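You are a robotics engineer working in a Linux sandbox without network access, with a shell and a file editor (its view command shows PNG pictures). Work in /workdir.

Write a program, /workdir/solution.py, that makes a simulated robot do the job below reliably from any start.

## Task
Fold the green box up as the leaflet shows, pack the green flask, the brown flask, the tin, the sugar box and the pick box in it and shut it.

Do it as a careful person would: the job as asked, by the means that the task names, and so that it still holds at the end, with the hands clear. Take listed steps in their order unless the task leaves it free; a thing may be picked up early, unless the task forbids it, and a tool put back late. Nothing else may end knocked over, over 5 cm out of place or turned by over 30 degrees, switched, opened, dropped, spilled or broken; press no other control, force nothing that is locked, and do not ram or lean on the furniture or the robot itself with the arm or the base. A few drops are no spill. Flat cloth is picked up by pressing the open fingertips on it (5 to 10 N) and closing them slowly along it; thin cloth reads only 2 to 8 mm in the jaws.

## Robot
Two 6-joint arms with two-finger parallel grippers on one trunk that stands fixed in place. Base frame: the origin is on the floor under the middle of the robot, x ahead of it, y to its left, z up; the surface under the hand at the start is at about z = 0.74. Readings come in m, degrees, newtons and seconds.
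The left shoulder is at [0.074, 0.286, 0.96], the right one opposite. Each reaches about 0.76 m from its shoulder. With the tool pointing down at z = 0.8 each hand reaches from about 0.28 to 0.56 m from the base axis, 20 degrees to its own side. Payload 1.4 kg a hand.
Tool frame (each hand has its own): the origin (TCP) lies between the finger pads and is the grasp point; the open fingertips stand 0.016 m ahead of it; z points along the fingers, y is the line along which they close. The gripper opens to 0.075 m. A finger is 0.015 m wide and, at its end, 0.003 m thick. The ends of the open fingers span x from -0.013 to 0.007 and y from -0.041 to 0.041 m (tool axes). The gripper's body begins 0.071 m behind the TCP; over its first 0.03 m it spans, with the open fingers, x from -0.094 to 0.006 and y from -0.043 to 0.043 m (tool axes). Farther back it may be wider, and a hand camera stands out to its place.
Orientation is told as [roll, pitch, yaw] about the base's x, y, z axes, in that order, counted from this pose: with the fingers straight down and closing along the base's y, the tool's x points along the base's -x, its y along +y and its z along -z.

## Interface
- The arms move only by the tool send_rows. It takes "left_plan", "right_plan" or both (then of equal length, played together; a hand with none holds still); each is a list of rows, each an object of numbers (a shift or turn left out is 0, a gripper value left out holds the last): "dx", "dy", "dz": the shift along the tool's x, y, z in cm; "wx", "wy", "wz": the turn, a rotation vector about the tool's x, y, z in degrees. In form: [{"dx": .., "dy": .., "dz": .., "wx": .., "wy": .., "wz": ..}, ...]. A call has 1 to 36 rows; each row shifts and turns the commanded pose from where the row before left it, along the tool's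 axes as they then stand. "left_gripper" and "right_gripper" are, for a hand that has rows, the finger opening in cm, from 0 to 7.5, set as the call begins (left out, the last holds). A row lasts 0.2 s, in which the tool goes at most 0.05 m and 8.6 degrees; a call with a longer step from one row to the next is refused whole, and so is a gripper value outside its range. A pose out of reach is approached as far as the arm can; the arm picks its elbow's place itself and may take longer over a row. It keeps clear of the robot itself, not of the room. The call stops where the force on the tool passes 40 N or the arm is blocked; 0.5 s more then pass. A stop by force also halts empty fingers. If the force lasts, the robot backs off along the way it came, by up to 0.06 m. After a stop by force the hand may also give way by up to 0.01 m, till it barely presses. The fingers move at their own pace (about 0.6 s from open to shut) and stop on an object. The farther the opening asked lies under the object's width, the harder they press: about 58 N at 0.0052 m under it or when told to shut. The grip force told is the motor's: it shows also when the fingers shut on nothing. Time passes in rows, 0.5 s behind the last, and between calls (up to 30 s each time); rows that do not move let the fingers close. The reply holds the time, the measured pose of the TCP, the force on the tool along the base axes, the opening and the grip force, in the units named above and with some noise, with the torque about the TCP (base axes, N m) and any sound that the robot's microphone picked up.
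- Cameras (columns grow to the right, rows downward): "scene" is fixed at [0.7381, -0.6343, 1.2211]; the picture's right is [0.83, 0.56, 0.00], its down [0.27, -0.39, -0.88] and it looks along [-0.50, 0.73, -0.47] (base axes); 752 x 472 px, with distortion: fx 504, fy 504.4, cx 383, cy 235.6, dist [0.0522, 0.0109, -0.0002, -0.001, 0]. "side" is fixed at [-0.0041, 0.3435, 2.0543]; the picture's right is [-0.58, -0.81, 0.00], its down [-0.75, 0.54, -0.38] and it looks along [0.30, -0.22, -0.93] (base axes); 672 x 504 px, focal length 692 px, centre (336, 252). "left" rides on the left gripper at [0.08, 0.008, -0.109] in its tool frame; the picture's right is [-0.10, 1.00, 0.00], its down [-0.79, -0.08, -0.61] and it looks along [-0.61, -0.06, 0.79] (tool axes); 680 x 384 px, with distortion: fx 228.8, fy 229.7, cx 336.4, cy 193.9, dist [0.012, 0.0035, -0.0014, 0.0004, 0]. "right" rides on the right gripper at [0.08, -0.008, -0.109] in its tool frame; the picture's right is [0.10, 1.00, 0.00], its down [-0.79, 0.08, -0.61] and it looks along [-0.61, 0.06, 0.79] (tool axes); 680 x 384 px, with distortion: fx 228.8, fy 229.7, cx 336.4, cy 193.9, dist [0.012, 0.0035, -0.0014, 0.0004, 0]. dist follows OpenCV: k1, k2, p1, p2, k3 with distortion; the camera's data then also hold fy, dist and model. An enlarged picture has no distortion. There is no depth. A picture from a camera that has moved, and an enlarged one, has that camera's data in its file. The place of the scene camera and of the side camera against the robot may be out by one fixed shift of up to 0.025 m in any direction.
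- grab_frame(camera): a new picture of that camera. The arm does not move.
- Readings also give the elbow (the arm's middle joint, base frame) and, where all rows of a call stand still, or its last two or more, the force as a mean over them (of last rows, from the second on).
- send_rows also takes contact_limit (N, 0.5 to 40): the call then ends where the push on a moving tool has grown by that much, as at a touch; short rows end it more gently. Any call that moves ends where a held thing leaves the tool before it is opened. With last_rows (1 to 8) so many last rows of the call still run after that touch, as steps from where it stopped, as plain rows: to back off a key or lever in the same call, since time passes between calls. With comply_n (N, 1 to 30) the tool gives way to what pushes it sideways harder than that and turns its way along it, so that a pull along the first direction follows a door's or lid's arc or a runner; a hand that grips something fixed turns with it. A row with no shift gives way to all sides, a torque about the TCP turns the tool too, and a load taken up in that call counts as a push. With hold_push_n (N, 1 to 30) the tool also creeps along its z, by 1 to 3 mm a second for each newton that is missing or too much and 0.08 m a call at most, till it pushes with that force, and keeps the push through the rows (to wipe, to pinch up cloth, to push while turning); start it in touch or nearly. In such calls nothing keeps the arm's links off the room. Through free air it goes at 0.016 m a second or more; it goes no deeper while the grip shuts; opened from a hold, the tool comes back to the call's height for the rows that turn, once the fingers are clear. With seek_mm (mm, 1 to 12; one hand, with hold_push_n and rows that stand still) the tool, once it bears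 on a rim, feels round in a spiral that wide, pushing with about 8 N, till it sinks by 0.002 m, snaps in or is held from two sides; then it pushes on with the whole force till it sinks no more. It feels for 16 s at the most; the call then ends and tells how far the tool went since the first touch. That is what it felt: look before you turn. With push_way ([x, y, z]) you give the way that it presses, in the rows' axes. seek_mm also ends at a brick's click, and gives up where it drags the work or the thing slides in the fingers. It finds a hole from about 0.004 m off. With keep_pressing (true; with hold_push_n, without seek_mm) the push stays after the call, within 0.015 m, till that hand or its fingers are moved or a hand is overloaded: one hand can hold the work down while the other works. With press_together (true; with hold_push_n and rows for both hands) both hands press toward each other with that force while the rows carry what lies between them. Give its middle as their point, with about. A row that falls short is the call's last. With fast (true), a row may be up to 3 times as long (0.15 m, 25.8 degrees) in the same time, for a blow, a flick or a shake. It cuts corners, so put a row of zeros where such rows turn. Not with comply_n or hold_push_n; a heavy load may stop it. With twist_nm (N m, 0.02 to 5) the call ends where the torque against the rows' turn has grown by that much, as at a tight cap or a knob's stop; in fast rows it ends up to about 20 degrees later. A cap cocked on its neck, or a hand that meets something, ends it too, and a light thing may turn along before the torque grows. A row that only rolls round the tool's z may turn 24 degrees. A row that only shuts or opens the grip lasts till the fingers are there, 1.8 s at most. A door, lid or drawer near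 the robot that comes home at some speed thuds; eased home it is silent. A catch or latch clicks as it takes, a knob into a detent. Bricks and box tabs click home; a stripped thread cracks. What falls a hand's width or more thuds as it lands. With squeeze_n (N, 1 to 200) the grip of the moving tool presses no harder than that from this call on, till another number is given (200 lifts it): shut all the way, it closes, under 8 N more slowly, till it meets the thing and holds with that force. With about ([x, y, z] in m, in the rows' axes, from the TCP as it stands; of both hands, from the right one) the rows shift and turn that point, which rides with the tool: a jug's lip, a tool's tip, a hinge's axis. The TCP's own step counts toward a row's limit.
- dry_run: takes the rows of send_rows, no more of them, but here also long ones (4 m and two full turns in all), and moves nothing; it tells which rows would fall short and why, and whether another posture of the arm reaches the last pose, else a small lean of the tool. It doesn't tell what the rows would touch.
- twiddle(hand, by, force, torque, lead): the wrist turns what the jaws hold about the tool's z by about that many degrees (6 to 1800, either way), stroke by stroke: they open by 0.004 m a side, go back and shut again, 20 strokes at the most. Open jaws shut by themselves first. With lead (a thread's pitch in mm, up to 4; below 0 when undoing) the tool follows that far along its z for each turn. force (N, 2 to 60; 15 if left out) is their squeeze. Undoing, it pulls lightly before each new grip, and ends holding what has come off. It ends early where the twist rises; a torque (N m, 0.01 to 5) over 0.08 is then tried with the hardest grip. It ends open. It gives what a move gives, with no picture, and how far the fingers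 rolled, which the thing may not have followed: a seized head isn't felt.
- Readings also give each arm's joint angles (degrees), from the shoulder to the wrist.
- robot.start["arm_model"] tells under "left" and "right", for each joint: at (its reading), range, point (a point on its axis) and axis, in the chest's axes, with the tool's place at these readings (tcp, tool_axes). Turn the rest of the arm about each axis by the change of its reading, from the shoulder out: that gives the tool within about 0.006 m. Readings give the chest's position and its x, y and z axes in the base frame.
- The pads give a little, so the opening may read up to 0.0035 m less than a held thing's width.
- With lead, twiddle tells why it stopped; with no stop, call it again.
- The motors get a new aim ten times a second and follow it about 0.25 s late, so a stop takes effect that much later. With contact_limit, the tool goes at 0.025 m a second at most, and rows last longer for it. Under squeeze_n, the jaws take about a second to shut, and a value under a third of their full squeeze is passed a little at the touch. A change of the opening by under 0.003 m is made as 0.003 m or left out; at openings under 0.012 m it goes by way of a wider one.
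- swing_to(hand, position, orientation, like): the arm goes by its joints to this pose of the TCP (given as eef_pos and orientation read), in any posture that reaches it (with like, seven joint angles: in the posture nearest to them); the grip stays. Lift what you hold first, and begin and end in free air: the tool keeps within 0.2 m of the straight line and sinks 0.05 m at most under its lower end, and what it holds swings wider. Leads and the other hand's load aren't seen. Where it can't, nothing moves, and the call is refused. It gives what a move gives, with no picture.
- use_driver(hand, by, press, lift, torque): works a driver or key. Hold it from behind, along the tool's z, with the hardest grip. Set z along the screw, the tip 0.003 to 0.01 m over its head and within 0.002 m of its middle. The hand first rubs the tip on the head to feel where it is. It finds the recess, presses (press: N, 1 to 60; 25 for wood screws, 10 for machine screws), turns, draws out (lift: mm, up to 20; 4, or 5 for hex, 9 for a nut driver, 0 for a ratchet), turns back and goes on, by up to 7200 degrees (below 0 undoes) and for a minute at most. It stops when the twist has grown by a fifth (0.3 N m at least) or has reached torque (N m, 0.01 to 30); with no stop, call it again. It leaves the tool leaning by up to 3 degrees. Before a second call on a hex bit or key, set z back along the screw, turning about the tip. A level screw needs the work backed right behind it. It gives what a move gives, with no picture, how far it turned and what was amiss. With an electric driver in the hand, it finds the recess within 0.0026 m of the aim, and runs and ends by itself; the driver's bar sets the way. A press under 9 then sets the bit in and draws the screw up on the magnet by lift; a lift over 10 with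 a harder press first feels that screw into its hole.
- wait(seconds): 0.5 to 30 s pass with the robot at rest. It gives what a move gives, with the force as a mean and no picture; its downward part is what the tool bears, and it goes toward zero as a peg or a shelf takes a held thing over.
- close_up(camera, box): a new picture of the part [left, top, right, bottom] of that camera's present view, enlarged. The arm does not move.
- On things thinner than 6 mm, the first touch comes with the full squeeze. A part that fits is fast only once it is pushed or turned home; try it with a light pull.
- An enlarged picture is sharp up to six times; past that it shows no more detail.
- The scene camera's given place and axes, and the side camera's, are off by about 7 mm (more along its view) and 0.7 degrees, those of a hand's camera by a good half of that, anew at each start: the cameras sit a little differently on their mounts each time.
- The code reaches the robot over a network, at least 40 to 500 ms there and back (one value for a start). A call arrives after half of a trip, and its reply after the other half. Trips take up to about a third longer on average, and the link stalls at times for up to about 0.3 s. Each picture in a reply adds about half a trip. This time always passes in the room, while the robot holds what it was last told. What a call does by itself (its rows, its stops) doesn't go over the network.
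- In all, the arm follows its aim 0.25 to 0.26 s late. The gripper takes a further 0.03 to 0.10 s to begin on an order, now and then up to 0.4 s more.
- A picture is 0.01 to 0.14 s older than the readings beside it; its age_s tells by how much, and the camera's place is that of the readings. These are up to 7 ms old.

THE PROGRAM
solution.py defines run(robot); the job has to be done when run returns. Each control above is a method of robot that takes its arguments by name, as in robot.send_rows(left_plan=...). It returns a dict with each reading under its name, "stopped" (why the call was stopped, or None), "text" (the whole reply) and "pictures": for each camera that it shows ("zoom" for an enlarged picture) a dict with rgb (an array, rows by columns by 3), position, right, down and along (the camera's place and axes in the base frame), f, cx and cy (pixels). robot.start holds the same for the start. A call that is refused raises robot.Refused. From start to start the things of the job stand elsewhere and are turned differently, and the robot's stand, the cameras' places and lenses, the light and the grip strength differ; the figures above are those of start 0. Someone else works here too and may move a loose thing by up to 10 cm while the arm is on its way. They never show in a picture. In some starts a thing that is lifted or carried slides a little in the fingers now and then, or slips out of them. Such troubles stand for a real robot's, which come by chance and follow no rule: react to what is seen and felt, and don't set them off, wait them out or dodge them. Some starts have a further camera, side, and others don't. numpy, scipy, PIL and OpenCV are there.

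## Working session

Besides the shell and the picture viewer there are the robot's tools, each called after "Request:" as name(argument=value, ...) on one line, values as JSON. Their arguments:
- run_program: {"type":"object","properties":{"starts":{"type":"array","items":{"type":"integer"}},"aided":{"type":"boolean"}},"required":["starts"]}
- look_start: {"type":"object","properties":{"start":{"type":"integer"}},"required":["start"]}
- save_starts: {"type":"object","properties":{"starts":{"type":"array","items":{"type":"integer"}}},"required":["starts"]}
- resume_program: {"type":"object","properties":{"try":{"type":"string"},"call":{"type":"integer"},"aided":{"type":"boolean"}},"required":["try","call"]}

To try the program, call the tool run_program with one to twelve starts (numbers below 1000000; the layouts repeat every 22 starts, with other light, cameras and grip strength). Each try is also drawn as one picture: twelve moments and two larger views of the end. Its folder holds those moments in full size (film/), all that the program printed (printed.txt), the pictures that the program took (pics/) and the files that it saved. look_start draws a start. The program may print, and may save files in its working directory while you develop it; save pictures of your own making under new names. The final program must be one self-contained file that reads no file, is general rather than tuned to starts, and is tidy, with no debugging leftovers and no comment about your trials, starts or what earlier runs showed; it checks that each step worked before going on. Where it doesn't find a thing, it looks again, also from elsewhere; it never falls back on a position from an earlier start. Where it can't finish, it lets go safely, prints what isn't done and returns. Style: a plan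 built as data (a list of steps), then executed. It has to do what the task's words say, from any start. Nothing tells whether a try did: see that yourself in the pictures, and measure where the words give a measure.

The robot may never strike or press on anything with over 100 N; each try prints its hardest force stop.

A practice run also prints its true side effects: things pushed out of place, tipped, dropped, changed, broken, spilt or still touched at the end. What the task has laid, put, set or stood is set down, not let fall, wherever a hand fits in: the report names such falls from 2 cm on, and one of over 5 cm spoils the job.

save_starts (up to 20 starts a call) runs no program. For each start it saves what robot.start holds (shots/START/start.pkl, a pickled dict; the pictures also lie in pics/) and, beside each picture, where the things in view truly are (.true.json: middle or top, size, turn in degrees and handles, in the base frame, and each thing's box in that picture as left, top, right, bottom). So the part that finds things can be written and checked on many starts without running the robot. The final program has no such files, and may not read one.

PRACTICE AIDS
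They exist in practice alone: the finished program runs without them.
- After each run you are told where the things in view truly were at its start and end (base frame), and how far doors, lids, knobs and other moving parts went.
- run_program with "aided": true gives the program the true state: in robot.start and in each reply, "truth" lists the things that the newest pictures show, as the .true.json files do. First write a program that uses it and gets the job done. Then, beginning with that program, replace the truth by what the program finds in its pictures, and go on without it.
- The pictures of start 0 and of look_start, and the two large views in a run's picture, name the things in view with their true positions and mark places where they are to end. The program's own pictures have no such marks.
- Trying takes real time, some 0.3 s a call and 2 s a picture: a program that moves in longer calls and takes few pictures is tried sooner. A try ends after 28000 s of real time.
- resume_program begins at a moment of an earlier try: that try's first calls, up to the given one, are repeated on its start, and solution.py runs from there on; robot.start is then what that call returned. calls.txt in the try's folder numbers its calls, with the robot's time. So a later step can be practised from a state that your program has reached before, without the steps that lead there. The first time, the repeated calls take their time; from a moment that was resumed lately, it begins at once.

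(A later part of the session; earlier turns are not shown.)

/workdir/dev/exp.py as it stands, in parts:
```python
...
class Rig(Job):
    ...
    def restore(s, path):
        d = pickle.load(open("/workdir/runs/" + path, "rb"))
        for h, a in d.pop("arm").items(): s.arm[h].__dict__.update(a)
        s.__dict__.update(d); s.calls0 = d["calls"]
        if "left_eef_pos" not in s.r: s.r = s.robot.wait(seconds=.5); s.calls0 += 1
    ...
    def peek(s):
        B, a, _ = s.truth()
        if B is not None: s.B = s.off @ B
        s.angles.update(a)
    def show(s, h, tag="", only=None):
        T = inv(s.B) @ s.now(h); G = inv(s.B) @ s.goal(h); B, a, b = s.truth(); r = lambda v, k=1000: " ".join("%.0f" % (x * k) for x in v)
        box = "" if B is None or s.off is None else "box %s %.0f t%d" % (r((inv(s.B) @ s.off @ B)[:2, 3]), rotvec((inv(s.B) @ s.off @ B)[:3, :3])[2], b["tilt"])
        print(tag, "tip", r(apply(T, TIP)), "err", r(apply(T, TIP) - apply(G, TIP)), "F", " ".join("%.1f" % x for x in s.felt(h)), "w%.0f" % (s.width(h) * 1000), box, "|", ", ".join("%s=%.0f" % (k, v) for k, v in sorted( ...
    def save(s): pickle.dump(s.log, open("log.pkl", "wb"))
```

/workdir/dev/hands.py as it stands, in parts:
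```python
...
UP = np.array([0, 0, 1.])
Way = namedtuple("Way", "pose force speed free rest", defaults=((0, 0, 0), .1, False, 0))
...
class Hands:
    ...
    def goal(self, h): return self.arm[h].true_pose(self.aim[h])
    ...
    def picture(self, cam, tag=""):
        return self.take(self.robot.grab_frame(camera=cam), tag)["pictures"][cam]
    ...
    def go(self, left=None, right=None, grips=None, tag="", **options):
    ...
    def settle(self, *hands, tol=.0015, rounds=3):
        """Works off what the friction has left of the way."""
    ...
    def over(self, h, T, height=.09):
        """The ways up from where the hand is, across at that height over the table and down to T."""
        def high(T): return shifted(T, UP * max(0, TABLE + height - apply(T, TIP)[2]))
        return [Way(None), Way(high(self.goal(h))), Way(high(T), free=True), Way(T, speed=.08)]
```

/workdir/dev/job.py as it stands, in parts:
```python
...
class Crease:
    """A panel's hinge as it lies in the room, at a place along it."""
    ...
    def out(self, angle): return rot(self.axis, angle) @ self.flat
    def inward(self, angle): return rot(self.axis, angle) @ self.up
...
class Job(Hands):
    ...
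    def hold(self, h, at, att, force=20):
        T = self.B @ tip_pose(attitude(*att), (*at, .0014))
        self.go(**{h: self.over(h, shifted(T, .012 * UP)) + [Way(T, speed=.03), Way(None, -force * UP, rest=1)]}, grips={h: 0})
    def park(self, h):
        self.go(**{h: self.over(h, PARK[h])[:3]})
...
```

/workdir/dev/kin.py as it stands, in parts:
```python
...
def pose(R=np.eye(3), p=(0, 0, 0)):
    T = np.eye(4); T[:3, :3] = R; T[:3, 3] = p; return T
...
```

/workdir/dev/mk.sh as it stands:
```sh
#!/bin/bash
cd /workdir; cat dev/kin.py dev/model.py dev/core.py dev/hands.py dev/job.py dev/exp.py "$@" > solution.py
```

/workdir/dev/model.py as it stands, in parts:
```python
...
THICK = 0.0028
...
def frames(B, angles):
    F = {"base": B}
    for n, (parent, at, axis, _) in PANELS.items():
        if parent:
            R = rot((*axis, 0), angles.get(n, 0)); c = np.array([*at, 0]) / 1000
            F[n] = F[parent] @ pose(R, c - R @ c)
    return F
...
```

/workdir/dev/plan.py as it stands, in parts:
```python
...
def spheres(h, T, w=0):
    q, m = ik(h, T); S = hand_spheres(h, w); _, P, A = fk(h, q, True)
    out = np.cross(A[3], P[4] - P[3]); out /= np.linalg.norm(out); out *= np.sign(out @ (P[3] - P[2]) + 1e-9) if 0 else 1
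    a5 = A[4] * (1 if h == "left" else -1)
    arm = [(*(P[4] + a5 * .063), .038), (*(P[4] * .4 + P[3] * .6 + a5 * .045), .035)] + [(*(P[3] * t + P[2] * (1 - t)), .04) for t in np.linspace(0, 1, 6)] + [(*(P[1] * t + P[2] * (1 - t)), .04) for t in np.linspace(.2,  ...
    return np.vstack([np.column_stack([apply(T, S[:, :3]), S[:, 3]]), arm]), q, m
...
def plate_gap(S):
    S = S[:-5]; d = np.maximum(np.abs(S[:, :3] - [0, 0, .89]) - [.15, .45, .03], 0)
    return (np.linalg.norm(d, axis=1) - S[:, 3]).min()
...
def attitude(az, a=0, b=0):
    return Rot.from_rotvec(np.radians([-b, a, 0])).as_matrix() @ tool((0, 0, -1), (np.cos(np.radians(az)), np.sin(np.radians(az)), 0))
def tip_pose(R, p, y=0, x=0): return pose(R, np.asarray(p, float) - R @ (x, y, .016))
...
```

```bash
cd /workdir && cat dev/kin.py dev/model.py dev/core.py
```

```text
import numpy as np, cv2, time, pickle
from scipy import ndimage
from scipy.optimize import least_squares
from scipy.spatial.transform import Rotation as Rot
np.set_printoptions(precision=4, suppress=True, linewidth=170)
HANDS = ("left", "right")
DOWN = np.diag([-1.0, 1.0, -1.0])
def unit(v):
    v = np.asarray(v, float); return v / np.linalg.norm(v)
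def rot(axis, deg):
    return cv2.Rodrigues(unit(axis) * np.radians(deg))[0]
def pose(R=np.eye(3), p=(0, 0, 0)):
    T = np.eye(4); T[:3, :3] = R; T[:3, 3] = p; return T
def inv(T):
    return pose(T[:3, :3].T, -T[:3, :3].T @ T[:3, 3])
def apply(T, p):
    return np.asarray(p, float) @ T[:3, :3].T + T[:3, 3]
def rotvec(R):
    return np.degrees(Rot.from_matrix(R).as_rotvec())
def rpy(o):
    return Rot.from_euler("xyz", o, degrees=True).as_matrix() @ DOWN
def read_pose(r, h):
    return pose(rpy(r[h + "_orientation"]), r[h + "_eef_pos"])
def blend(A, B, t):
    w = Rot.from_matrix(A[:3, :3].T @ B[:3, :3]).as_rotvec()
    return pose(A[:3, :3] @ Rot.from_rotvec(w * t).as_matrix(), A[:3, 3] * (1 - t) + B[:3, 3] * t)
LIM = np.array([[-148, 173], [-88, 118], [2, 175], [-88, 88], [2, 178], [-118, 118.]])
def chain(h):
    s = 1 if h == "left" else -1
    P = np.array([[.06, .3*s, .96], [.08, .3*s, .96], [.08, .3*s, 1.224], [.02, .3*s, 1.469], [.02, .3*s, 1.543], [.02, .3*s, 1.543]])
    A = np.array([[0, 0, -s], [0, 1, 0], [0, 1, 0], [0, 1, 0], [-s, 0, 0], [0, 1, 0.]])
    T = pose(np.array([[1, 0, 0], [0, 0, s], [0, -s, 0.]]).T, [.064, .1337*s, 1.543])
    return P, A, T
def fk(h, q, full=False):
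    P, A, T = chain(h); M = np.eye(4); pts = []; ax = []
    for p, a, t in zip(P, A, q):
        pts.append(apply(M, p)); ax.append(M[:3, :3] @ a)
        R = rot(a, t); M = M @ pose(R, p - R @ p)
    return (M @ T, np.array(pts), np.array(ax)) if full else M @ T
def ik(h, T):
    s = 1 if h == "left" else -1
    x, z = T[:3, 0], T[:3, 2]
    W = T[:3, 3] - .044 * x - .1663 * z - [.06, .3 * s, .96]
    az = np.arctan2(W[1], W[0]); e = np.array([np.cos(az), np.sin(az), 0]); n = np.array([-e[1], e[0], 0])
    phi = np.arctan2(z @ e, z[2])
    if phi < -1: phi += 2*np.pi
    q5 = np.degrees(np.arccos(np.clip(-s * (z @ n), -1, 1)))
    r, hh = W @ e - .02 - .074 * np.sin(phi), W[2] - .074 * np.cos(phi)
    l1, l2 = .264, np.hypot(.06, .245); d = np.hypot(r, hh)
    c = (d*d - l1*l1 - l2*l2) / (2*l1*l2)
    b = np.arccos(np.clip(c, -1, 1))
    q2 = np.arctan2(r, hh) - np.arctan2(l2*np.sin(b), l1 + l2*np.cos(b))
    q3 = b + np.arctan2(.06, .245)
    a5 = np.cos(phi) * e - np.sin(phi) * np.array([0, 0, 1.])
    q6 = np.degrees(np.arctan2(np.cross(a5, x) @ (-s * z), a5 @ x))
    q = np.array([-s*np.degrees(az), np.degrees(q2), np.degrees(q3), np.degrees(phi - q2 - q3), q5, q6])
    margin = min((q - LIM[:, 0]).min(), (LIM[:, 1] - q).min(), (l1 + l2 - d) * 1000)
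    return q, margin
def joints(r, h):
    return np.delete(r[h + "_joint angles"], 2)
def tool(z, x):
    z = unit(z); x = np.asarray(x, float); x = unit(x - z * (x @ z))
    return np.column_stack([x, np.cross(z, x), z])
def cam_pose(pic):
    R = np.column_stack([pic["right"], pic["down"], pic["along"]])
    U, _, V = np.linalg.svd(R)
    return pose(U @ V, pic["position"])
def project(pic, P, C=None):
    Q = apply(inv(cam_pose(pic) if C is None else C), P)
    z = np.maximum(Q[..., 2], 1e-4); x, y = Q[..., 0] / z, Q[..., 1] / z
    k1, k2, p1, p2, k3 = pic.get("dist", (0,) * 5)
    r = np.minimum(x*x + y*y, 9); k = 1 + r * (k1 + r * (k2 + r * k3))
    x, y = x*k + 2*p1*x*y + p2*(r + 2*x*x), y*k + p1*(r + 2*y*y) + 2*p2*x*y
    return np.stack([pic["f"] * x + pic["cx"], pic.get("fy", pic["f"]) * y + pic["cy"]], -1)
TABLE = 0.74
THICK = 0.0028
def _mirror(half):
    return half + [(-u, v) for u, v in half[::-1]]
def _panels():
    P = {"base": (None, None, None, _mirror([(106.4, -81.6), (106.4, 81.8)])),
         "front": ("base", (0, 81.8), (1, 0), _mirror([(107.8, 81.8), (107.8, 135)])),
         "top": ("front", (0, 135), (1, 0), _mirror([(103.6, 135), (103.6, 142)])),
         "inner": ("top", (0, 142), (1, 0), _mirror([(103.3, 142), (100.3, 192.2), (77, 192.2), (74.5, 195.5), (44, 195.5), (41.5, 192.2)])),
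         "back": ("base", (0, -81.6), (-1, 0), _mirror([(106.4, -134.6), (106.4, -81.6)])),
         "lid": ("back", (0, -134.6), (-1, 0), _mirror([(102.4, -287.5), (102.4, -134.6)])),
         "flap": ("lid", (0, -287.5), (-1, 0), _mirror([(85.3, -331.5), (98, -287.5)]))}
    for n, s in (("far", 1), ("near", -1)):
        def side(points): return [(s * u, v) for u, v in points][::s]
        P[n] = ("base", (s * 106.4, 0), (0, -s), side([(106.4, -78.3), (159.5, -78.3), (159.5, 78.3), (106.4, 78.3)]))
        P[n + " front ear"] = (n, (s * 133, 78.3), (1, 0), side([(110, 78.3), (157.5, 78.3), (157.5, 118), (147.5, 138), (110, 138)]))
        P[n + " back ear"] = (n, (s * 133, -78.3), (-1, 0), side([(110, -138), (147.5, -138), (157.5, -118), (157.5, -78.3), (110, -78.3)]))
        P[n + " wing"] = ("lid", (s * 101.9, -211), (0, -s), side([(101.9, -280.7), (146.8, -262), (146.8, -189.5), (137.5, -171), (129, -158), (120, -148.8), (110.5, -142.8), (101.9, -140.8)]))
    return P
PANELS = _panels()
OUTLINE = {n: np.array([(u / 1000, v / 1000, 0) for u, v in p[3]]) for n, p in PANELS.items()}
def frames(B, angles):
    F = {"base": B}
    for n, (parent, at, axis, _) in PANELS.items():
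        if parent:
            R = rot((*axis, 0), angles.get(n, 0)); c = np.array([*at, 0]) / 1000
            F[n] = F[parent] @ pose(R, c - R @ c)
    return F
def inside(poly, P):
    a, b = poly[:, None, :2], np.roll(poly, -1, 0)[:, None, :2]
    x, y = P[None, :, 0], P[None, :, 1]
    cross = ((a[..., 1] > y) != (b[..., 1] > y)) & (x < (b[..., 0] - a[..., 0]) * (y - a[..., 1]) / (b[..., 1] - a[..., 1] + 1e-12) + a[..., 0])
    return cross.sum(0) % 2 == 1
def hits(F, eye, P):
    """For rays from eye through P: per panel the ray parameter of the hit (inf if none)."""
    out = []
    for n in PANELS:
        I = inv(F[n]); e = apply(I, eye); d = apply(I, P) - e
        t = -e[2] / np.where(np.abs(d[:, 2]) < 1e-9, 1e-9, d[:, 2])
        out.append(np.where((t > 0) & inside(OUTLINE[n], e + d * t[:, None]), t, np.inf))
    return np.array(out)
def _samples(gap=0.006):
    S = []
    for i, (n, poly) in enumerate(OUTLINE.items()):
        for a, b in zip(poly, np.roll(poly, -1, 0)):
            L = np.linalg.norm(b - a); k = int(round(L / gap))
            if L < 0.008: continue
            t = (b - a) / L
            for s in (np.arange(k) + .5) / k:
                S.append((i, *(a + (b - a) * s), *t, t[1], -t[0], 0))
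    S = np.array(S)
    return S[:, 0].astype(int), S[:, 1:4], S[:, 4:7], S[:, 7:10]
S_PANEL, S_POINT, S_ALONG, S_OUT = _samples()
def greenness(rgb):
    f = cv2.GaussianBlur(rgb.astype(np.float32), (0, 0), 0.7)
    return f[..., 1] - 0.5 * (f[..., 0] + f[..., 2])
def draw_model(pic, F, C=None, colour=(255, 0, 255), im=None, k=1):
    im = cv2.resize(pic["rgb"], None, fx=k, fy=k, interpolation=cv2.INTER_CUBIC) if im is None else im
    C = cam_pose(pic) if C is None else C
    T = np.array(list(F[n] for n in PANELS))[S_PANEL]
    up = np.sign(np.einsum("ni,ni->n", C[:3, 3] - T[:, :3, 3], T[:, :3, 2]))
    P = np.einsum("nij,nj->ni", T[:, :3, :3], S_POINT) + T[:, :3, 3] + T[:, :3, 2] * up[:, None] * THICK / 2
    vis = (hits(F, C[:3, 3], P).min(0) > 0.995) & (apply(inv(C), P)[:, 2] > .02)
    for x, y in (project(pic, P[vis], C) + .5) * k - .5:
        if abs(x) < 5000 and abs(y) < 5000: cv2.circle(im, (int(round(x)), int(round(y))), 1, colour, -1)
    return im
def nudge(T, d):
    return T @ pose(Rot.from_rotvec(d[3:]).as_matrix(), d[:3])
def edge_matches(pic, C, F, reach):
    """Outline samples that stand against something not green, and the green border found near each."""
    if "green" not in pic:
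        pic["green"] = greenness(pic["rgb"])
    G = pic["green"]; H, W = G.shape; eye = C[:3, 3]
    T = np.array([F[n] for n in PANELS])[S_PANEL]
    up = np.sign(np.einsum("ni,ni->n", eye - T[:, :3, 3], T[:, :3, 2]))
    local = S_POINT + np.outer(up, [0, 0, THICK / 2])
    P, A, O = [np.einsum("nij,nj->ni", T[:, :3, :3], v) for v in (local, S_ALONG, S_OUT)]
    P = P + T[:, :3, 3]
    xy = project(pic, P, C); t = project(pic, P + A * 1e-3, C) - xy
    n = np.column_stack([t[:, 1], -t[:, 0]]); n /= np.linalg.norm(n, axis=1)[:, None] + 1e-12
    o = np.einsum("ni,ni->n", project(pic, P + O * 1e-3, C) - xy, n); n *= np.sign(o)[:, None]
    ray = P - eye; dist = np.linalg.norm(ray, axis=1)
    N = np.cross(A, ray); N /= np.linalg.norm(N, axis=1)[:, None] + 1e-12; N *= np.sign(np.einsum("ni,ni->n", N, O))[:, None]
    ok = (apply(inv(C), P)[:, 2] > .03) & (xy[:, 0] > 3) & (xy[:, 0] < W - 4) & (xy[:, 1] > 3) & (xy[:, 1] < H - 4)
    idx = np.flatnonzero(ok)
    if len(idx):
        gap = np.maximum(.004, 3 * dist[idx] / pic["f"])[:, None]
        free = np.isinf(hits(F, eye, P[idx] + N[idx] * gap).min(0)) & np.isinf(hits(F, eye, P[idx] + N[idx] * gap * 2).min(0))
        idx = idx[free]
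    if not len(idx):
        return idx, local[idx], xy[idx], n[idx], np.zeros(0), 0
    s = np.arange(-reach - 3, reach + 3.01, .5)
    Q = (xy[idx, None] + n[idx, None] * s[None, :, None]).astype(np.float32)
    prof = cv2.remap(G, Q[..., 0], Q[..., 1], cv2.INTER_LINEAR, borderMode=cv2.BORDER_REPLICATE)
    drop = prof[:, :-4] - prof[:, 4:]; s2 = s[2:-2]
    level = np.maximum(np.percentile(prof[:, :6], 70), 8)
    score = drop * np.exp(-0.5 * (s2 / (reach * .8 + 1)) ** 2)
    j = np.clip(score.argmax(1), 1, len(s2) - 2); r = np.arange(len(idx))
    a, b, c = drop[r, j - 1], drop[r, j], drop[r, j + 1]
    off = s2[j] + .5 * np.clip(.5 * (a - c) / np.minimum(a - 2 * b + c, -1e-6), -1, 1)
    good = b > 0.15 * level
    total = len(idx); idx = idx[good]
    return idx, local[idx], xy[idx] + n[idx] * off[good, None], n[idx], np.minimum(b[good] / (.4 * level), 1), total
def fit_camera(pic, F, C, reaches=(24, 16, 10, 6, 4, 3, 3), prior=(.02, .1)):
    C0 = C
    for reach in reaches:
        idx, local, target, n, w, total = edge_matches(pic, C, F, reach)
        if len(idx) < 10: return C, 0, 99
        T = np.array([F[k] for k in PANELS])[S_PANEL[idx]]
        P = np.einsum("nij,nj->ni", T[:, :3, :3], local) + T[:, :3, 3]
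        def res(C): return np.einsum("ni,ni->n", project(pic, P, C) - target, n)
        for it in range(4):
            r = res(C); J = np.column_stack([(res(nudge(C, e * 1e-5)) - r) / 1e-5 for e in np.eye(6)])
            ww = w / (1 + (r / (reach / 4)) ** 2) ** 2
            D = inv(C0) @ C; d0 = np.r_[D[:3, 3], np.radians(rotvec(D[:3, :3]))]; L = np.diag(np.repeat(prior, 3) ** -2.)
            C = nudge(C, -np.linalg.solve(J.T @ (J * ww[:, None]) + L, J.T @ (ww * r) + L @ d0))
    r = res(C)
    return C, int((np.abs(r) < 1).sum()), total
def rays(pic, xy):
    K = np.array([[pic["f"], 0, pic["cx"]], [0, pic.get("fy", pic["f"]), pic["cy"]], [0, 0, 1]])
    n = cv2.undistortPoints(np.asarray(xy, float).reshape(-1, 1, 2), K, np.array(pic.get("dist", (0,) * 5), float))[:, 0]
    return np.column_stack([n, np.ones(len(n))])
def green_mask(rgb):
    f = cv2.GaussianBlur(rgb.astype(np.float32), (0, 0), 1)
    r, g, b = f[..., 0], f[..., 1], f[..., 2]
    return (g > 1.14 * r + 2) & (g > 1.04 * b + 2) & (g > 30)
def _flat_distance():
    m = np.zeros((800, 1000), np.uint8)
    for poly in OUTLINE.values():
        cv2.fillPoly(m, [np.round((poly[:, 1::-1] * 1000 + [550, 400]) * 16).astype(np.int32)], 1, shift=4)
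    m = cv2.morphologyEx(m, cv2.MORPH_CLOSE, np.ones((7, 7), np.uint8))
    return (cv2.distanceTransform(1 - m, cv2.DIST_L2, 5) - cv2.distanceTransform(m, cv2.DIST_L2, 5)) / 1000
FLAT_DISTANCE = _flat_distance()
def flat_distance(P):
    return ndimage.map_coordinates(FLAT_DISTANCE, (P[:, :2] * 1000 + [400, 550]).T, order=1, mode="nearest")
def find_blank(pic, C, guess=None):
    """Pose of the camera in the frame of the flat blank, and the share of the green border that fits."""
    m = cv2.morphologyEx(green_mask(pic["rgb"]).astype(np.uint8), cv2.MORPH_CLOSE, np.ones((5, 5), np.uint8))
    n, lab, stats, _ = cv2.connectedComponentsWithStats(m)
    if n < 2: return None, 0
    m = (lab == 1 + stats[1:, 4].argmax()).astype(np.uint8)
    xy = max(cv2.findContours(m, cv2.RETR_EXTERNAL, cv2.CHAIN_APPROX_NONE)[0], key=len)[:, 0]
    H, W = m.shape; lum = pic["rgb"].mean(2)
    dark = cv2.morphologyEx(((lum < .62 * np.median(lum[m > 0])) & (m == 0)).astype(np.uint8), cv2.MORPH_OPEN, np.ones((6, 6), np.uint8))
    dark = cv2.dilate(dark, np.ones((9, 9), np.uint8))
    xy = xy[(xy[:, 0] > 2) & (xy[:, 0] < W - 3) & (xy[:, 1] > 2) & (xy[:, 1] < H - 3) & (dark[xy[:, 1], xy[:, 0]] == 0)]
    if len(xy) < 80: return None, 0
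    D = rays(pic, xy[::max(1, len(xy) // 250)]); body = np.argwhere(m > 0)[:, ::-1]; Din = rays(pic, body[::max(1, len(body) // 150)])
    def on_card(X, D):
        d = D @ X[:3, :3].T
        return X[:3, 3] + d * ((THICK / 2 - X[2, 3]) / np.minimum(d[:, 2], -.03))[:, None]
    if guess is None:
        X = pose(p=(0, 0, -TABLE)) @ C; P = on_card(X, D); mid = (np.percentile(P, 3, 0) + np.percentile(P, 97, 0)) / 2
        seeds = [pose(p=(0, dv, 0)) @ pose(rot((0, 0, 1), -a)) @ pose(p=-mid * [1, 1, 0]) @ X for a in range(0, 360, 30) for dv in (-.13, -.065, 0)]
    else:
        seeds = [inv(guess) @ C]
    best = (None, -1)
    for X0 in seeds:
        def place(x): return pose(rot((0, 0, 1), x[2]), (x[0], x[1], 0)) @ nudge(X0, np.r_[0, 0, 0, np.radians(x[3:6])]) + pose(np.zeros((3, 3)), (0, 0, x[6])) - np.diag([0, 0, 0, 1])
        def res(x):
            X = place(x)
            return np.r_[flat_distance(on_card(X, D)), np.maximum(flat_distance(on_card(X, Din)), 0), x[3:6] * .001, x[6] * .3]
        x = np.zeros(7)
        for scale in (.03, .01, .004):
            x = least_squares(res, x, loss="cauchy", f_scale=scale, x_scale=[.01, .01, 2, 2, 2, 2, .01], diff_step=None, max_nfev=15).x
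        r = res(x); score = np.mean(np.abs(r[:len(D)]) < .003) - np.mean(r[len(D):-4] > .003)
        if score > best[1]: best = (place(x), score)
    return best
def level(B):
    return pose(rot((0, 0, 1), np.degrees(np.arctan2(B[1, 0] - B[0, 1], B[0, 0] + B[1, 1]))), (B[0, 3], B[1, 3], TABLE + THICK / 2))
def cam_mount(h):
    s = 1 if h == "left" else -1
    return pose(tool((-.61, -.06 * s, .79), (-.0977 * s, .9952, 0)), (.08, .008 * s, -.109))
def gravity_load(h, q):
    T, P, A = fk(h, q, True); mass = (1.5, 1, .5, .9)
    at = ((P[1] + P[2]) / 2, (P[2] + P[3]) / 2, (P[3] + P[4]) / 2, P[4] + T[:3, 2] * .05)
    return T, P, A, np.array([0] + [sum(A[j] @ np.cross(at[k] - P[j], (0, 0, -9.81 * mass[k])) for k in range(j - 1, 4)) for j in range(1, 5)] + [0])
SAG = np.array([0, .09, .13, .35, .7, 0])
STIFFNESS = np.array([80, 80, 80, 10, 10, 10])
def strain(h, q, load):
    """How far the joints' aim must lie beyond q to exert load: a force (base axes) and its torque arm (tool axes)."""
    T, P, A = fk(h, q, True)
    return np.degrees(np.cross(A, apply(T, load[3:]) - P) @ load[:3] / STIFFNESS)
FRICTION = np.array([.4, 1.4, 1.05, .7, .5, .6])
class Arm:
    """What is known of one arm: where its hand truly is for given joint readings."""
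    SIGMA = np.r_[2, 2, 2, 5, 2, 2, 20, 20, 12, .4, .4, 4, 4, 4, .5, .5, .5]
    def __init__(self, name):
        self.name = name; self.x = np.zeros(17); self.seen = []; self.local = None
        self.foot = pose(p=(.06, .3 if name == "left" else -.3, .92))
    def rigid(self, q, x, sag=None):
        sag = gravity_load(self.name, q)[3] * SAG if sag is None else sag
        return nudge(self.foot, np.r_[x[6:9] / 1000, np.radians(x[9:11]), 0]) @ inv(self.foot) @ fk(self.name, q + x[:6] + sag)
    def mount(self, x=None):
        x = self.x if x is None else x
        return nudge(cam_mount(self.name), np.r_[x[11:14] / 1000, np.radians(x[14:17])])
    @staticmethod
    def kernel(A, B):
        d = (((A[:, None] - B[None]) / [35, 25, 25, 50, 70, 200]) ** 2).sum(-1)
        return np.exp(-d / 2)
    def true_pose(self, q):
        T = self.rigid(q, self.x)
        if self.local is None: return T
        d = (self.kernel(q[None], self.local[0]) @ self.local[1])[0]
        return pose(Rot.from_rotvec(np.radians(d[3:])).as_matrix() @ T[:3, :3], T[:3, 3] + d[:3] / 1000)
    def joints_for(self, T):
        G = T
        for _ in range(5):
            q, margin = ik(self.name, G); N = self.true_pose(q); F = fk(self.name, q)
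            G = pose(T[:3, :3] @ N[:3, :3].T @ F[:3, :3], F[:3, 3] + T[:3, 3] - N[:3, 3])
        return ik(self.name, G)
    def learn(self, q, C):
        self.seen.append((q, C, gravity_load(self.name, q)[3] * SAG))
        Q = np.array([s[0] for s in self.seen]); K = self.kernel(Q, Q); I = np.eye(len(Q))
        Ks = [K * s ** 2 + I * n ** 2 for s, n in ((5, .8), (2, .8), (1.5, .8), (.2, .2), (.2, .2), (.2, .2))]
        white = [np.linalg.inv(np.linalg.cholesky(k)) for k in Ks]
        def errors(x):
            M = inv(self.mount(x)); out = []
            for q, C, sag in self.seen:
                T, N = C @ M, self.rigid(q, x, sag)
                out.append(np.r_[(T[:3, 3] - N[:3, 3]) * 1000, rotvec(T[:3, :3] @ N[:3, :3].T)])
            return np.array(out)
        def res(x):
            E = errors(x)
            return np.concatenate([w @ E[:, i] for i, w in enumerate(white)] + [x / self.SIGMA])
        self.x = least_squares(res, self.x, max_nfev=3).x
        E = errors(self.x); S = (5, 2, 1.5, .2, .2, .2)
        self.local = Q, np.column_stack([S[i] ** 2 * np.linalg.solve(Ks[i], E[:, i]) for i in range(6)])
```

```bash
cd /workdir && cat dev/plan.py dev/mock.py dev/lib.py dev/v.py; cat runs/017_start0/printed.txt; ls runs/017_start0 runs/017_start0/pics | head -60
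```

```text
"""Offline: clearance model of the arms, to choose attitudes."""
exec(open('/workdir/dev/lib.py').read())
from scipy.spatial.distance import cdist
import itertools, functools
@functools.lru_cache(None)
def hand_spheres(h, w):
    S = []; w = w * 1000
    for s in (-1, 1):
        for z in (1.5, 10, 20, 30, 41, 52, 66):
            t = np.interp(z, (0, 30, 52, 62), (3, 12, 18, 26)); x0 = np.interp(z, (0, 41, 56, 62), (-7, -48, -72, -94)); r = min(t / 2, 7)
            for x in np.linspace(6 - r, x0 + r, int((6 - x0) / 12) + 2):
                for y in {r, t - r}: S.append((x, s * (w / 2 + y), 16 - z, r))
        S += [(x, s * (w / 2 + 20), -62, 10) for x in (-4, -20, -36)]
    S += [(x, y, -80, 10) for x in np.linspace(-4, -84, 5) for y in (-33, -11, 11, 33)] + [(-84, 0, -100, 14)]
    S += [(-44, 0, z, 29) for z in (-105, -130, -155, -180)] + [(80, 8 if h == "left" else -8, -109, 16), (55, 0, -112, 7), (35, 0, -112, 7), (15, 0, -112, 7)]
    return np.array(S) / 1000
def spheres(h, T, w=0):
    q, m = ik(h, T); S = hand_spheres(h, w); _, P, A = fk(h, q, True)
    out = np.cross(A[3], P[4] - P[3]); out /= np.linalg.norm(out); out *= np.sign(out @ (P[3] - P[2]) + 1e-9) if 0 else 1
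    a5 = A[4] * (1 if h == "left" else -1)
    arm = [(*(P[4] + a5 * .063), .038), (*(P[4] * .4 + P[3] * .6 + a5 * .045), .035)] + [(*(P[3] * t + P[2] * (1 - t)), .04) for t in np.linspace(0, 1, 6)] + [(*(P[1] * t + P[2] * (1 - t)), .04) for t in np.linspace(.2, 1, 5)]
    return np.vstack([np.column_stack([apply(T, S[:, :3]), S[:, 3]]), arm]), q, m
def gap(A, B): return (cdist(A[:, :3], B[:, :3]) - A[:, 3:] - B[:, 3]).min()
def plate_gap(S):
    S = S[:-5]; d = np.maximum(np.abs(S[:, :3] - [0, 0, .89]) - [.15, .45, .03], 0)
    return (np.linalg.norm(d, axis=1) - S[:, 3]).min()
@functools.lru_cache(None)
def panel_points(n):
    o = OUTLINE[n]; g = np.array([(u, v, 0) for u in np.arange(o[:, 0].min(), o[:, 0].max(), .012) for v in np.arange(o[:, 1].min(), o[:, 1].max(), .012)])
    return np.vstack([g[inside(o, g)], S_POINT[S_PANEL == list(PANELS).index(n)]])
def box_spheres(B, angles, skip=()):
    F = frames(B, angles); P = np.vstack([apply(F[n], panel_points(n)) for n in PANELS if n not in skip])
    P = P[P[:, 2] > TABLE + .008]
    return np.column_stack([P, np.full(len(P), .0014)]) if len(P) else np.array([[9, 9, 9, 0.]])
def attitude(az, a=0, b=0):
    return Rot.from_rotvec(np.radians([-b, a, 0])).as_matrix() @ tool((0, 0, -1), (np.cos(np.radians(az)), np.sin(np.radians(az)), 0))
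def tip_pose(R, p, y=0, x=0): return pose(R, np.asarray(p, float) - R @ (x, y, .016))
def score(h, att, pts, B, w=0):
    """-> joint margin (deg; elbow counted from 32), plate gap mm, table gap of the body mm, spheres"""
    out = [spheres(h, B @ tip_pose(attitude(*att), p), w) for p in pts]
    m = min(min(o[2], o[1][2] - 32 + 8) for o in out); S = [o[0] for o in out]
    body = min((s[:, 2] - s[:, 3])[np.linalg.norm(s[:, :3] - apply(B, p), axis=1) > .065].min() for s, p in zip(S, pts)) - TABLE
    return m, min(plate_gap(s) for s in S) * 1000, body * 1000, np.vstack(S)
BS = [pose(p=(x, .36, .7414)) for x in (.37, .43)]
def search(h, pts, azs, As, Bs, w=0, need=6):
    res = []
    for att in itertools.product(azs, As, Bs):
        r = []
        for B in BS:
            r.append(score(h, att, pts, B, w))
            if r[-1][0] < need or r[-1][1] < 22 or r[-1][2] < 15: break
        else: res.append((att, min(x[0] for x in r), min(x[1] for x in r), [x[3] for x in r]))
    return res
def pair(pushers, holders, n=4):
    out = []
    for p in pushers:
        for at, k in holders:
            g = min(gap(a, b) for a, b in zip(p[3], k[3])) * 1000
            out.append((min(g, 55) + .5 * min(p[1], 20) + .5 * min(k[1], 20) - .35 * np.hypot(*p[0][1:]) - .2 * np.hypot(*k[0][1:]), p[0], round(p[1]), round(p[2]), at, k[0], round(k[1]), round(g)))
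    for o in sorted(out, reverse=True)[:n]: print("  push", o[1], "margin", o[2], "plate", o[3], "| hold", o[4], o[5], "margin", o[6], "gap", o[7])
"""Ideal robot, to catch crashes and reach problems: mock.py RUN_DIR [log index] ; env A="far=20,..." sets the truth angles, BOX=x,y"""
import sys, os, runpy
exec(open('/workdir/dev/lib.py').read())
if sys.argv[1].startswith('shots'): L=[pickle.load(open(sys.argv[1]+'/start.pkl','rb'))]
else: L=load(sys.argv[1])
k=int(sys.argv[2]) if len(sys.argv)>2 else len(L)
NAMES=["right side","left side","front wall","wall top","inner wall","back wall","lid","lid flap"]+[s+p for s in("left ","right ") for p in("front ear","back ear","lid wing")]
class R:
    class Refused(Exception): pass
    def __init__(s):
        s.start=dict(L[min(k,len(L))-1]); s.cmd={h:read_pose(s.start,h) for h in HANDS}; s.r=dict(s.start); s.n=0; s.rows=0
        s.pics={c:p for l in L[:k] for c,p in l['pictures'].items()}
        T={t['name']:dict(t) for l in L[:k] for t in l.get('truth',[])}
        T.setdefault('green box',dict(name='green box',centre=[.371,.251,.741],yaw=-179,tilt=0))
        for n in NAMES:
            T.setdefault('green box '+n,dict(name='green box '+n,now=0))
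            if T['green box '+n]['now']<5: T['green box '+n]['now']=float(os.environ.get('A',0)) if 'side' in n or 'wing' in n or 'flap' in n else 0
        s.start['truth']=list(T.values()); T={k:dict(v) for k,v in T.items()}
        if os.environ.get('BOX'): T['green box']['centre']=[*eval(os.environ['BOX']),.741]; T['green box']['yaw']=180
        s.r['truth']=list(T.values())
    def put(s,h): s.r[h+'_eef_pos']=list(s.cmd[h][:3,3]); s.r[h+'_orientation']=list(Rot.from_matrix(s.cmd[h][:3,:3]@DOWN).as_euler('xyz',degrees=True))
    def send_rows(s,**a):
        s.n+=1; s.rows+=len(a.get('left_plan') or a['right_plan'])
        for h in HANDS:
            for r in a.get(h+'_plan',[]):
                d=[r.get(x,0) for x in('dx','dy','dz','wx','wy','wz')]
                assert np.linalg.norm(d[:3])<=5 and np.linalg.norm(d[3:])<=8.6,d
                s.cmd[h]=nudge(s.cmd[h],np.r_[np.array(d[:3])/100,np.radians(d[3:])])
            s.put(h)
            if h+'_gripper' in a: s.r[h+'_gripper_width']=a[h+'_gripper']/100
        return dict(s.r,pictures={},stopped=None,text='')
    def wait(s,seconds): return dict(s.r,pictures={},stopped=None)
    def grab_frame(s,camera):
        p=dict(s.pics.get(camera) or next(iter(s.pics.values()))); p['rgb']=p['rgb']*0; p.pop('green',0)
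        return dict(pictures={camera:p},stopped=None,truth=s.r['truth'])
    def close_up(s,camera,box): return dict(pictures={'zoom':next(iter(s.pics.values()))},stopped=None,truth=s.r['truth'])
os.makedirs('/tmp/mock',exist_ok=True); os.chdir('/tmp/mock')
import io, contextlib
buf=io.StringIO(); r=R(); t0=time.time()
try:
    with contextlib.redirect_stdout(buf): runpy.run_path('/workdir/solution.py')['run'](r)
finally:
    print('mock calls',r.n,'rows',r.rows,'cpu %.0f'%(time.time()-t0),'| last:',buf.getvalue().splitlines()[-1:])
import os, sys
for f in ('kin','model','core'): exec(open('/workdir/dev/%s.py'%f).read())
def sheet(ims, cols, name, k=1):
    ims=[cv2.resize(i,None,fx=k,fy=k,interpolation=cv2.INTER_AREA) for i in ims]
    h=max(i.shape[0] for i in ims); w=max(i.shape[1] for i in ims); rows=-(-len(ims)//cols)
    M=np.zeros((rows*h,cols*w,3),np.uint8)
    for j,i in enumerate(ims): M[j//cols*h:j//cols*h+i.shape[0], j%cols*w:j%cols*w+i.shape[1]]=i
    cv2.imwrite('/workdir/pics/%s.png'%name,M[:,:,::-1])
def true_box(l):
    b=[t for t in l["truth"] if t["name"]=="green box"][0]
    return pose(rot([0,0,1], b["yaw"] + 180), (*b["centre"][:2], .7414))
def last(k=1):
    import glob
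    return sorted(glob.glob('/workdir/runs/*'))[-k]
def load(d=None):
    L=pickle.load(open((d or last())+'/log.pkl','rb'))
    for i in range(1,len(L)):
        if 'left_eef_pos' not in L[i]: L[i]={**L[i-1],**L[i]}
    return L
exec(open('/workdir/dev/lib.py').read())
tag=sys.argv[1] if len(sys.argv)>1 else 'v'; cols=int(sys.argv[2]) if len(sys.argv)>2 else 3; k=float(sys.argv[3]) if len(sys.argv)>3 else .6
L=load(sys.argv[4] if len(sys.argv)>4 else None); ims=[]
for l in L:
    if l['tag'].startswith(tag):
        for p in l['pictures'].values():
            im=(255*(p['rgb']/255.)**.75).astype(np.uint8); cv2.putText(im,l['tag'],(5,25),0,.8,(255,255,0),2); ims.append(im)
sheet(ims,cols,'v',k)
cal left 153 192 [ -0. -12.  -3.]
cal left 144 174 [-2. -0.  0.]
B [0.3721 0.3142 0.7414] [0.    0.    1.707]
cal left 139 162 [2. 0. 1.]
cal left 102 124 [-2. -1.  2.]
cal left 135 181 [-4.  1. -0.]
cal left 92 176 [ 4. -2.  1.]
cal left 75 77 [ 4. -5.  0.]
cal right 239 276 [-7. -4. 11.]
cal right 193 239 [-5. -6. -3.]
cal right 128 156 [-3.  0. -0.]
cal right 147 155 [-3.  1.  2.]
ck cal 26
in tip 158 -50 -2 err -5 0 -1 F -6.3 -0.1 -2.1 w0 box 0 -0 0 t0 | far=-0
lifted tip 91 -49 11 err -56 1 -25 F -0.7 0.3 2.3 w0 box -3 1 0 t0 | back=0, far=-0, lid=0
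dropped tip 173 -49 5 err -3 1 0 F 0.1 -0.2 0.6 w0 box -3 1 0 t0 | far=-0
sweep 60 tip 99 -50 33 err -38 -0 -14 F 0.0 -0.0 1.9 w0 box 0 0 0 t0 | far=0
sweep 100 tip 62 -51 26 err -41 -1 -16 F -0.0 0.4 2.6 w0 box 0 0 0 t0 | far=0
sweep 135 tip 60 -50 24 err -19 -0 -8 F 0.2 0.4 2.4 w0 box 0 0 0 t0 | far=0
sweep 145 tip 58 -50 20 err -16 -0 -7 F 0.1 0.3 2.0 w0 box 0 0 0 t0 | far=0
free tip 137 -51 42 err 1 -1 -0 F -0.9 0.3 2.0 w0 box 0 0 0 t0 | far=0
Traceback (most recent call last):
  File "solution.py", line 526, in run
    g.lift("left", name, -.05, att); g.peek()
    ~~~~~~^^^^^^^^^^^^^^^^^^^^^^^^^
  File "solution.py", line 458, in lift
    self.go(**{h: self.over(h, shifted(at(0, .009), .01 * UP))}, grips={h: 0}); self.settle(h)
    ~~~~~~~^^^^^^^^^^^^^^^^^^^^^^^^^^^^^^^^^^^^^^^^^^^^^^^^^^^^^^^^^^^^^^^^^^^
  File "solution.py", line 370, in go
    return self.send(aims, grips, tag, **options)
           ~~~~~~~~~^^^^^^^^^^^^^^^^^^^^^^^^^^^^^
  File "solution.py", line 392, in send
    raise Trouble(why)
<run_path>.Trouble: left hand out of reach, approached as far as the arm can: row 17 (row 17: the arm would meet the robot's body; short by 0.009 m and 0.0 degrees)
runs/017_start0:
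calls.txt
ck_cal.pkl
film
film.png
log.pkl
pics
printed.txt
solution.py

runs/017_start0/pics:
000_left.json
000_left.png
000_right.json
000_right.png
000_scene.json
000_scene.png
000_side.json
000_side.png
003_left.json
003_left.png
005_left.json
005_left.png
009_side.json
009_side.png
012_left.json
012_left.png
014_left.json
014_left.png
017_left.json
017_left.png
020_left.json
020_left.png
022_left.json
022_left.png
026_right.json
026_right.png
029_right.json
029_right.png
032_right.json
032_right.png
034_right.json
034_right.png
040_side.json
040_side.png
058_left.json
058_left.png
064_side.json
064_side.png
```

View /workdir/start0/pics/000_scene.png

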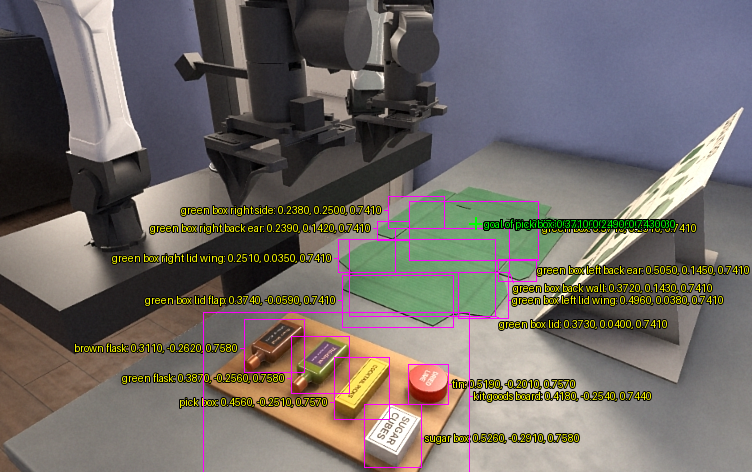

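View /workdir/runs/017_start0/film.png

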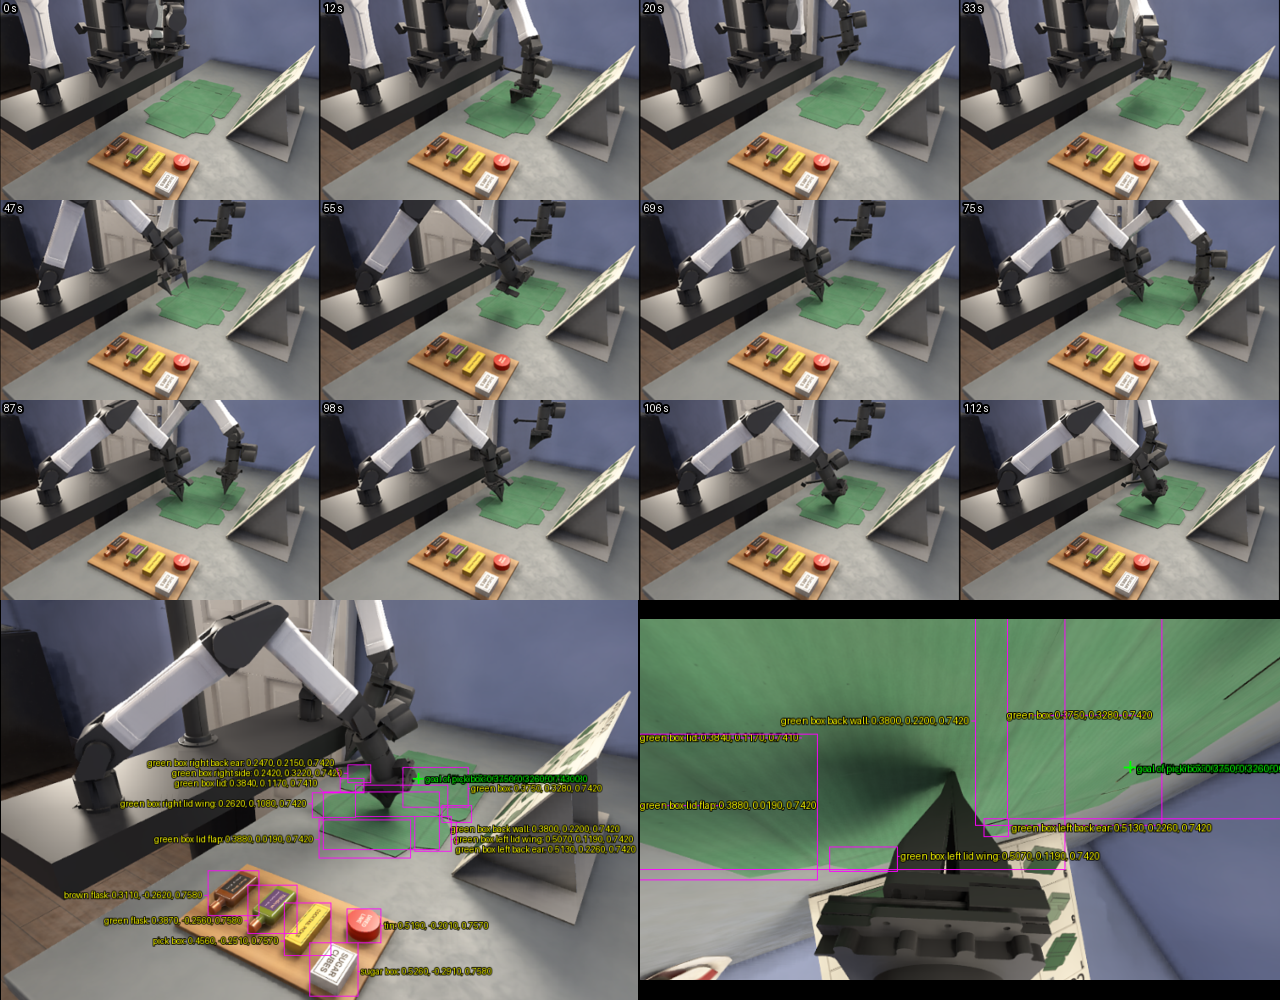

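```bash
cd /workdir && cat > /tmp/p2.py <<'E'
exec(open('/workdir/dev/plan.py').read())
import itertools
def sc(h,att,pts,B,d,w=.075):
    R=attitude(*att); s=np.sign(R[:,1]@d); out=[spheres(h,B@tip_pose(R,p,y=s*w/2),w) for p in pts]
    m=min(min(o[2],o[1][2]-32+8) for o in out)
    return m,min(plate_gap(o[0]) for o in out)*1000,np.vstack([o[0] for o in out]),out[0][1]
for name,s in (('far',1),('near',-1)):
  for az in (90,270):
    for a in (0,6,12):
      for b in (-10,0,10):
        r=[sc('left',(az,s*a,b),[(s*.168,-.05,0),(s*.106,-.05,.045),(s*.065,-.05,.025)],pose(p=(x,.36,.7414)),np.array([s,0,0])) for x in (.375,.40,.43)]
        if b==0 or name=='near' and a==6: print(name,az,s*a,b,[(round(x[0]),round(x[1])) for x in r],np.round(r[1][3]))
E
python3 /tmp/p2.py
```

```text
far 90 0 0 [(32, 186), (32, 197), (28, 186)] [  4.  57.  71.  52.  90. -86.]
far 90 6 0 [(29, 194), (23, 188), (6, 172)] [  4.  64.  57.  65.  90. -86.]
far 90 12 0 [(16, 187), (6, 174), (-21, 162)] [  4.  75.  35.  82.  89. -86.]
far 270 0 0 [(35, 186), (35, 196), (28, 185)] [-7. 58. 70. 52. 90. 83.]
far 270 6 0 [(29, 194), (22, 186), (4, 169)] [-6. 65. 56. 66. 91. 84.]
far 270 12 0 [(16, 185), (5, 172), (-22, 161)] [-6. 76. 33. 83. 91. 84.]
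near 90 0 0 [(20, 45), (26, 64), (33, 91)] [  9.  14. 149.  16.  90. -81.]
near 90 -6 -10 [(17, 44), (22, 60), (29, 85)] [ 19.  14. 153.  10. 101. -71.]
near 90 -6 0 [(14, 42), (20, 59), (27, 84)] [ 10.   9. 155.   9.  91. -80.]
near 90 -6 10 [(14, 38), (19, 56), (26, 82)] [  0.   7. 156.  11.  80. -89.]
near 90 -12 0 [(8, 28), (14, 52), (20, 79)] [ 11.   5. 161.   2.  92. -79.]
near 270 0 0 [(21, 45), (27, 64), (34, 91)] [-14.  15. 148.  17.  90.  76.]
near 270 -6 -10 [(14, 38), (19, 56), (26, 82)] [ -6.   7. 156.  10.  99.  83.]
near 270 -6 0 [(15, 42), (21, 59), (28, 84)] [-16.  10. 154.  10.  88.  74.]
near 270 -6 10 [(19, 44), (24, 60), (31, 85)] [-24.  16. 151.  12.  78.  66.]
near 270 -12 0 [(10, 28), (15, 52), (21, 79)] [-18.   6. 160.   3.  86.  73.]
```

```bash
cd /workdir && cat > dev/e4.py <<'E'
def stroke(g, h, name, along, att, stops, push=6, need=3.2, length=None, speed=.05, only=None):
    c = Crease(frames(g.B, g.angles), name, along); R = g.B[:3, :3] @ attitude(*att); L = length or c.length
    a0 = max(g.angles.get(name, 0), 0); y = np.sign(R[:, 1] @ c.flat) * .0375; g.bears[h] = np.array([0, y, .016])
    depth = min(L * np.sin(np.radians(a0)) + THICK / 2, .016)
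    def at(a, gap=0, z=0): return tip_pose(R, c.at + c.out(a) * L + c.flat * gap + UP * (z - depth), y)
    g.go(**{h: g.over(h, at(a0, .009, .012), .09 if a0 == 0 and g.goal(h)[2, 3] > .8 else .03)}, grips={h: .075}); g.settle(h)
    down = -2 * UP if depth < .016 else 0 * UP
    g.go(**{h: [Way(at(a0, .008), speed=.03), Way(None, down), Way(at(a0), down - c.flat * push, .02, rest=1)]}); g.show(h, "in", only or [name])
    last = a0
    for end in stops:
        g.go(**{h: [Way(at(a), -c.flat * push * np.cos(np.radians(a)) + c.inward(a) * need * min(1, .15 + (a - a0) / 60), speed) for a in np.linspace(last, end, int((end - last) / 12) + 2)[1:]]}); last = end
        g.show(h, "lifted %d" % end, only or [name])
    return at, last
def release(g, h, at, last, name, only=None):
    g.go(**{h: [Way(at(last, .006), speed=.1), Way(at(last * .4, .014, .003), speed=.1)]}); g.show(h, "free", only or [name]); g.peek()
def run(robot):
    g = Rig(robot)
    try:
        g.restore("017_start0/ck_cal.pkl")
        g.park("left"); g.hold("right", (-.03, -.17), (330, -7, -14)); g.picture("side"); g.peek()
        at, last = stroke(g, "left", "far", -.055, (270, 6, 0), (8, 16, 25, 35, 45)); g.picture("left", "v"); release(g, "left", at, last, "far")
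        at, last = stroke(g, "left", "far", -.055, (270, 6, 0), (45, 70, 90), push=4); g.picture("left", "v"); release(g, "left", at, last, "far")
        g.park("left"); g.hold("right", (.0, -.17), (180, -21, -21)); g.picture("side"); g.peek()
        at, last = stroke(g, "left", "near", -.055, (270, -6, 0), (45,)); g.picture("left", "v"); release(g, "left", at, last, "near")
    finally: g.save()
E
sed -i 's/r(apply(T, TIP)), "err", r(apply(T, TIP) - apply(G, TIP))/r(apply(T, s.bears[h])), "err", r(apply(T, s.bears[h]) - apply(G, s.bears[h]))/' dev/exp.py
dev/mk.sh dev/e4.py && python3 dev/mock.py runs/017_start0 26
```

```text
mock calls 32 rows 211 cpu 1 | last: ['free tip -181 -58 11 err -10 -3 -7 F -0.3 5.3 18.5 w75 box 0 -0 0 t0 | near=0']
```

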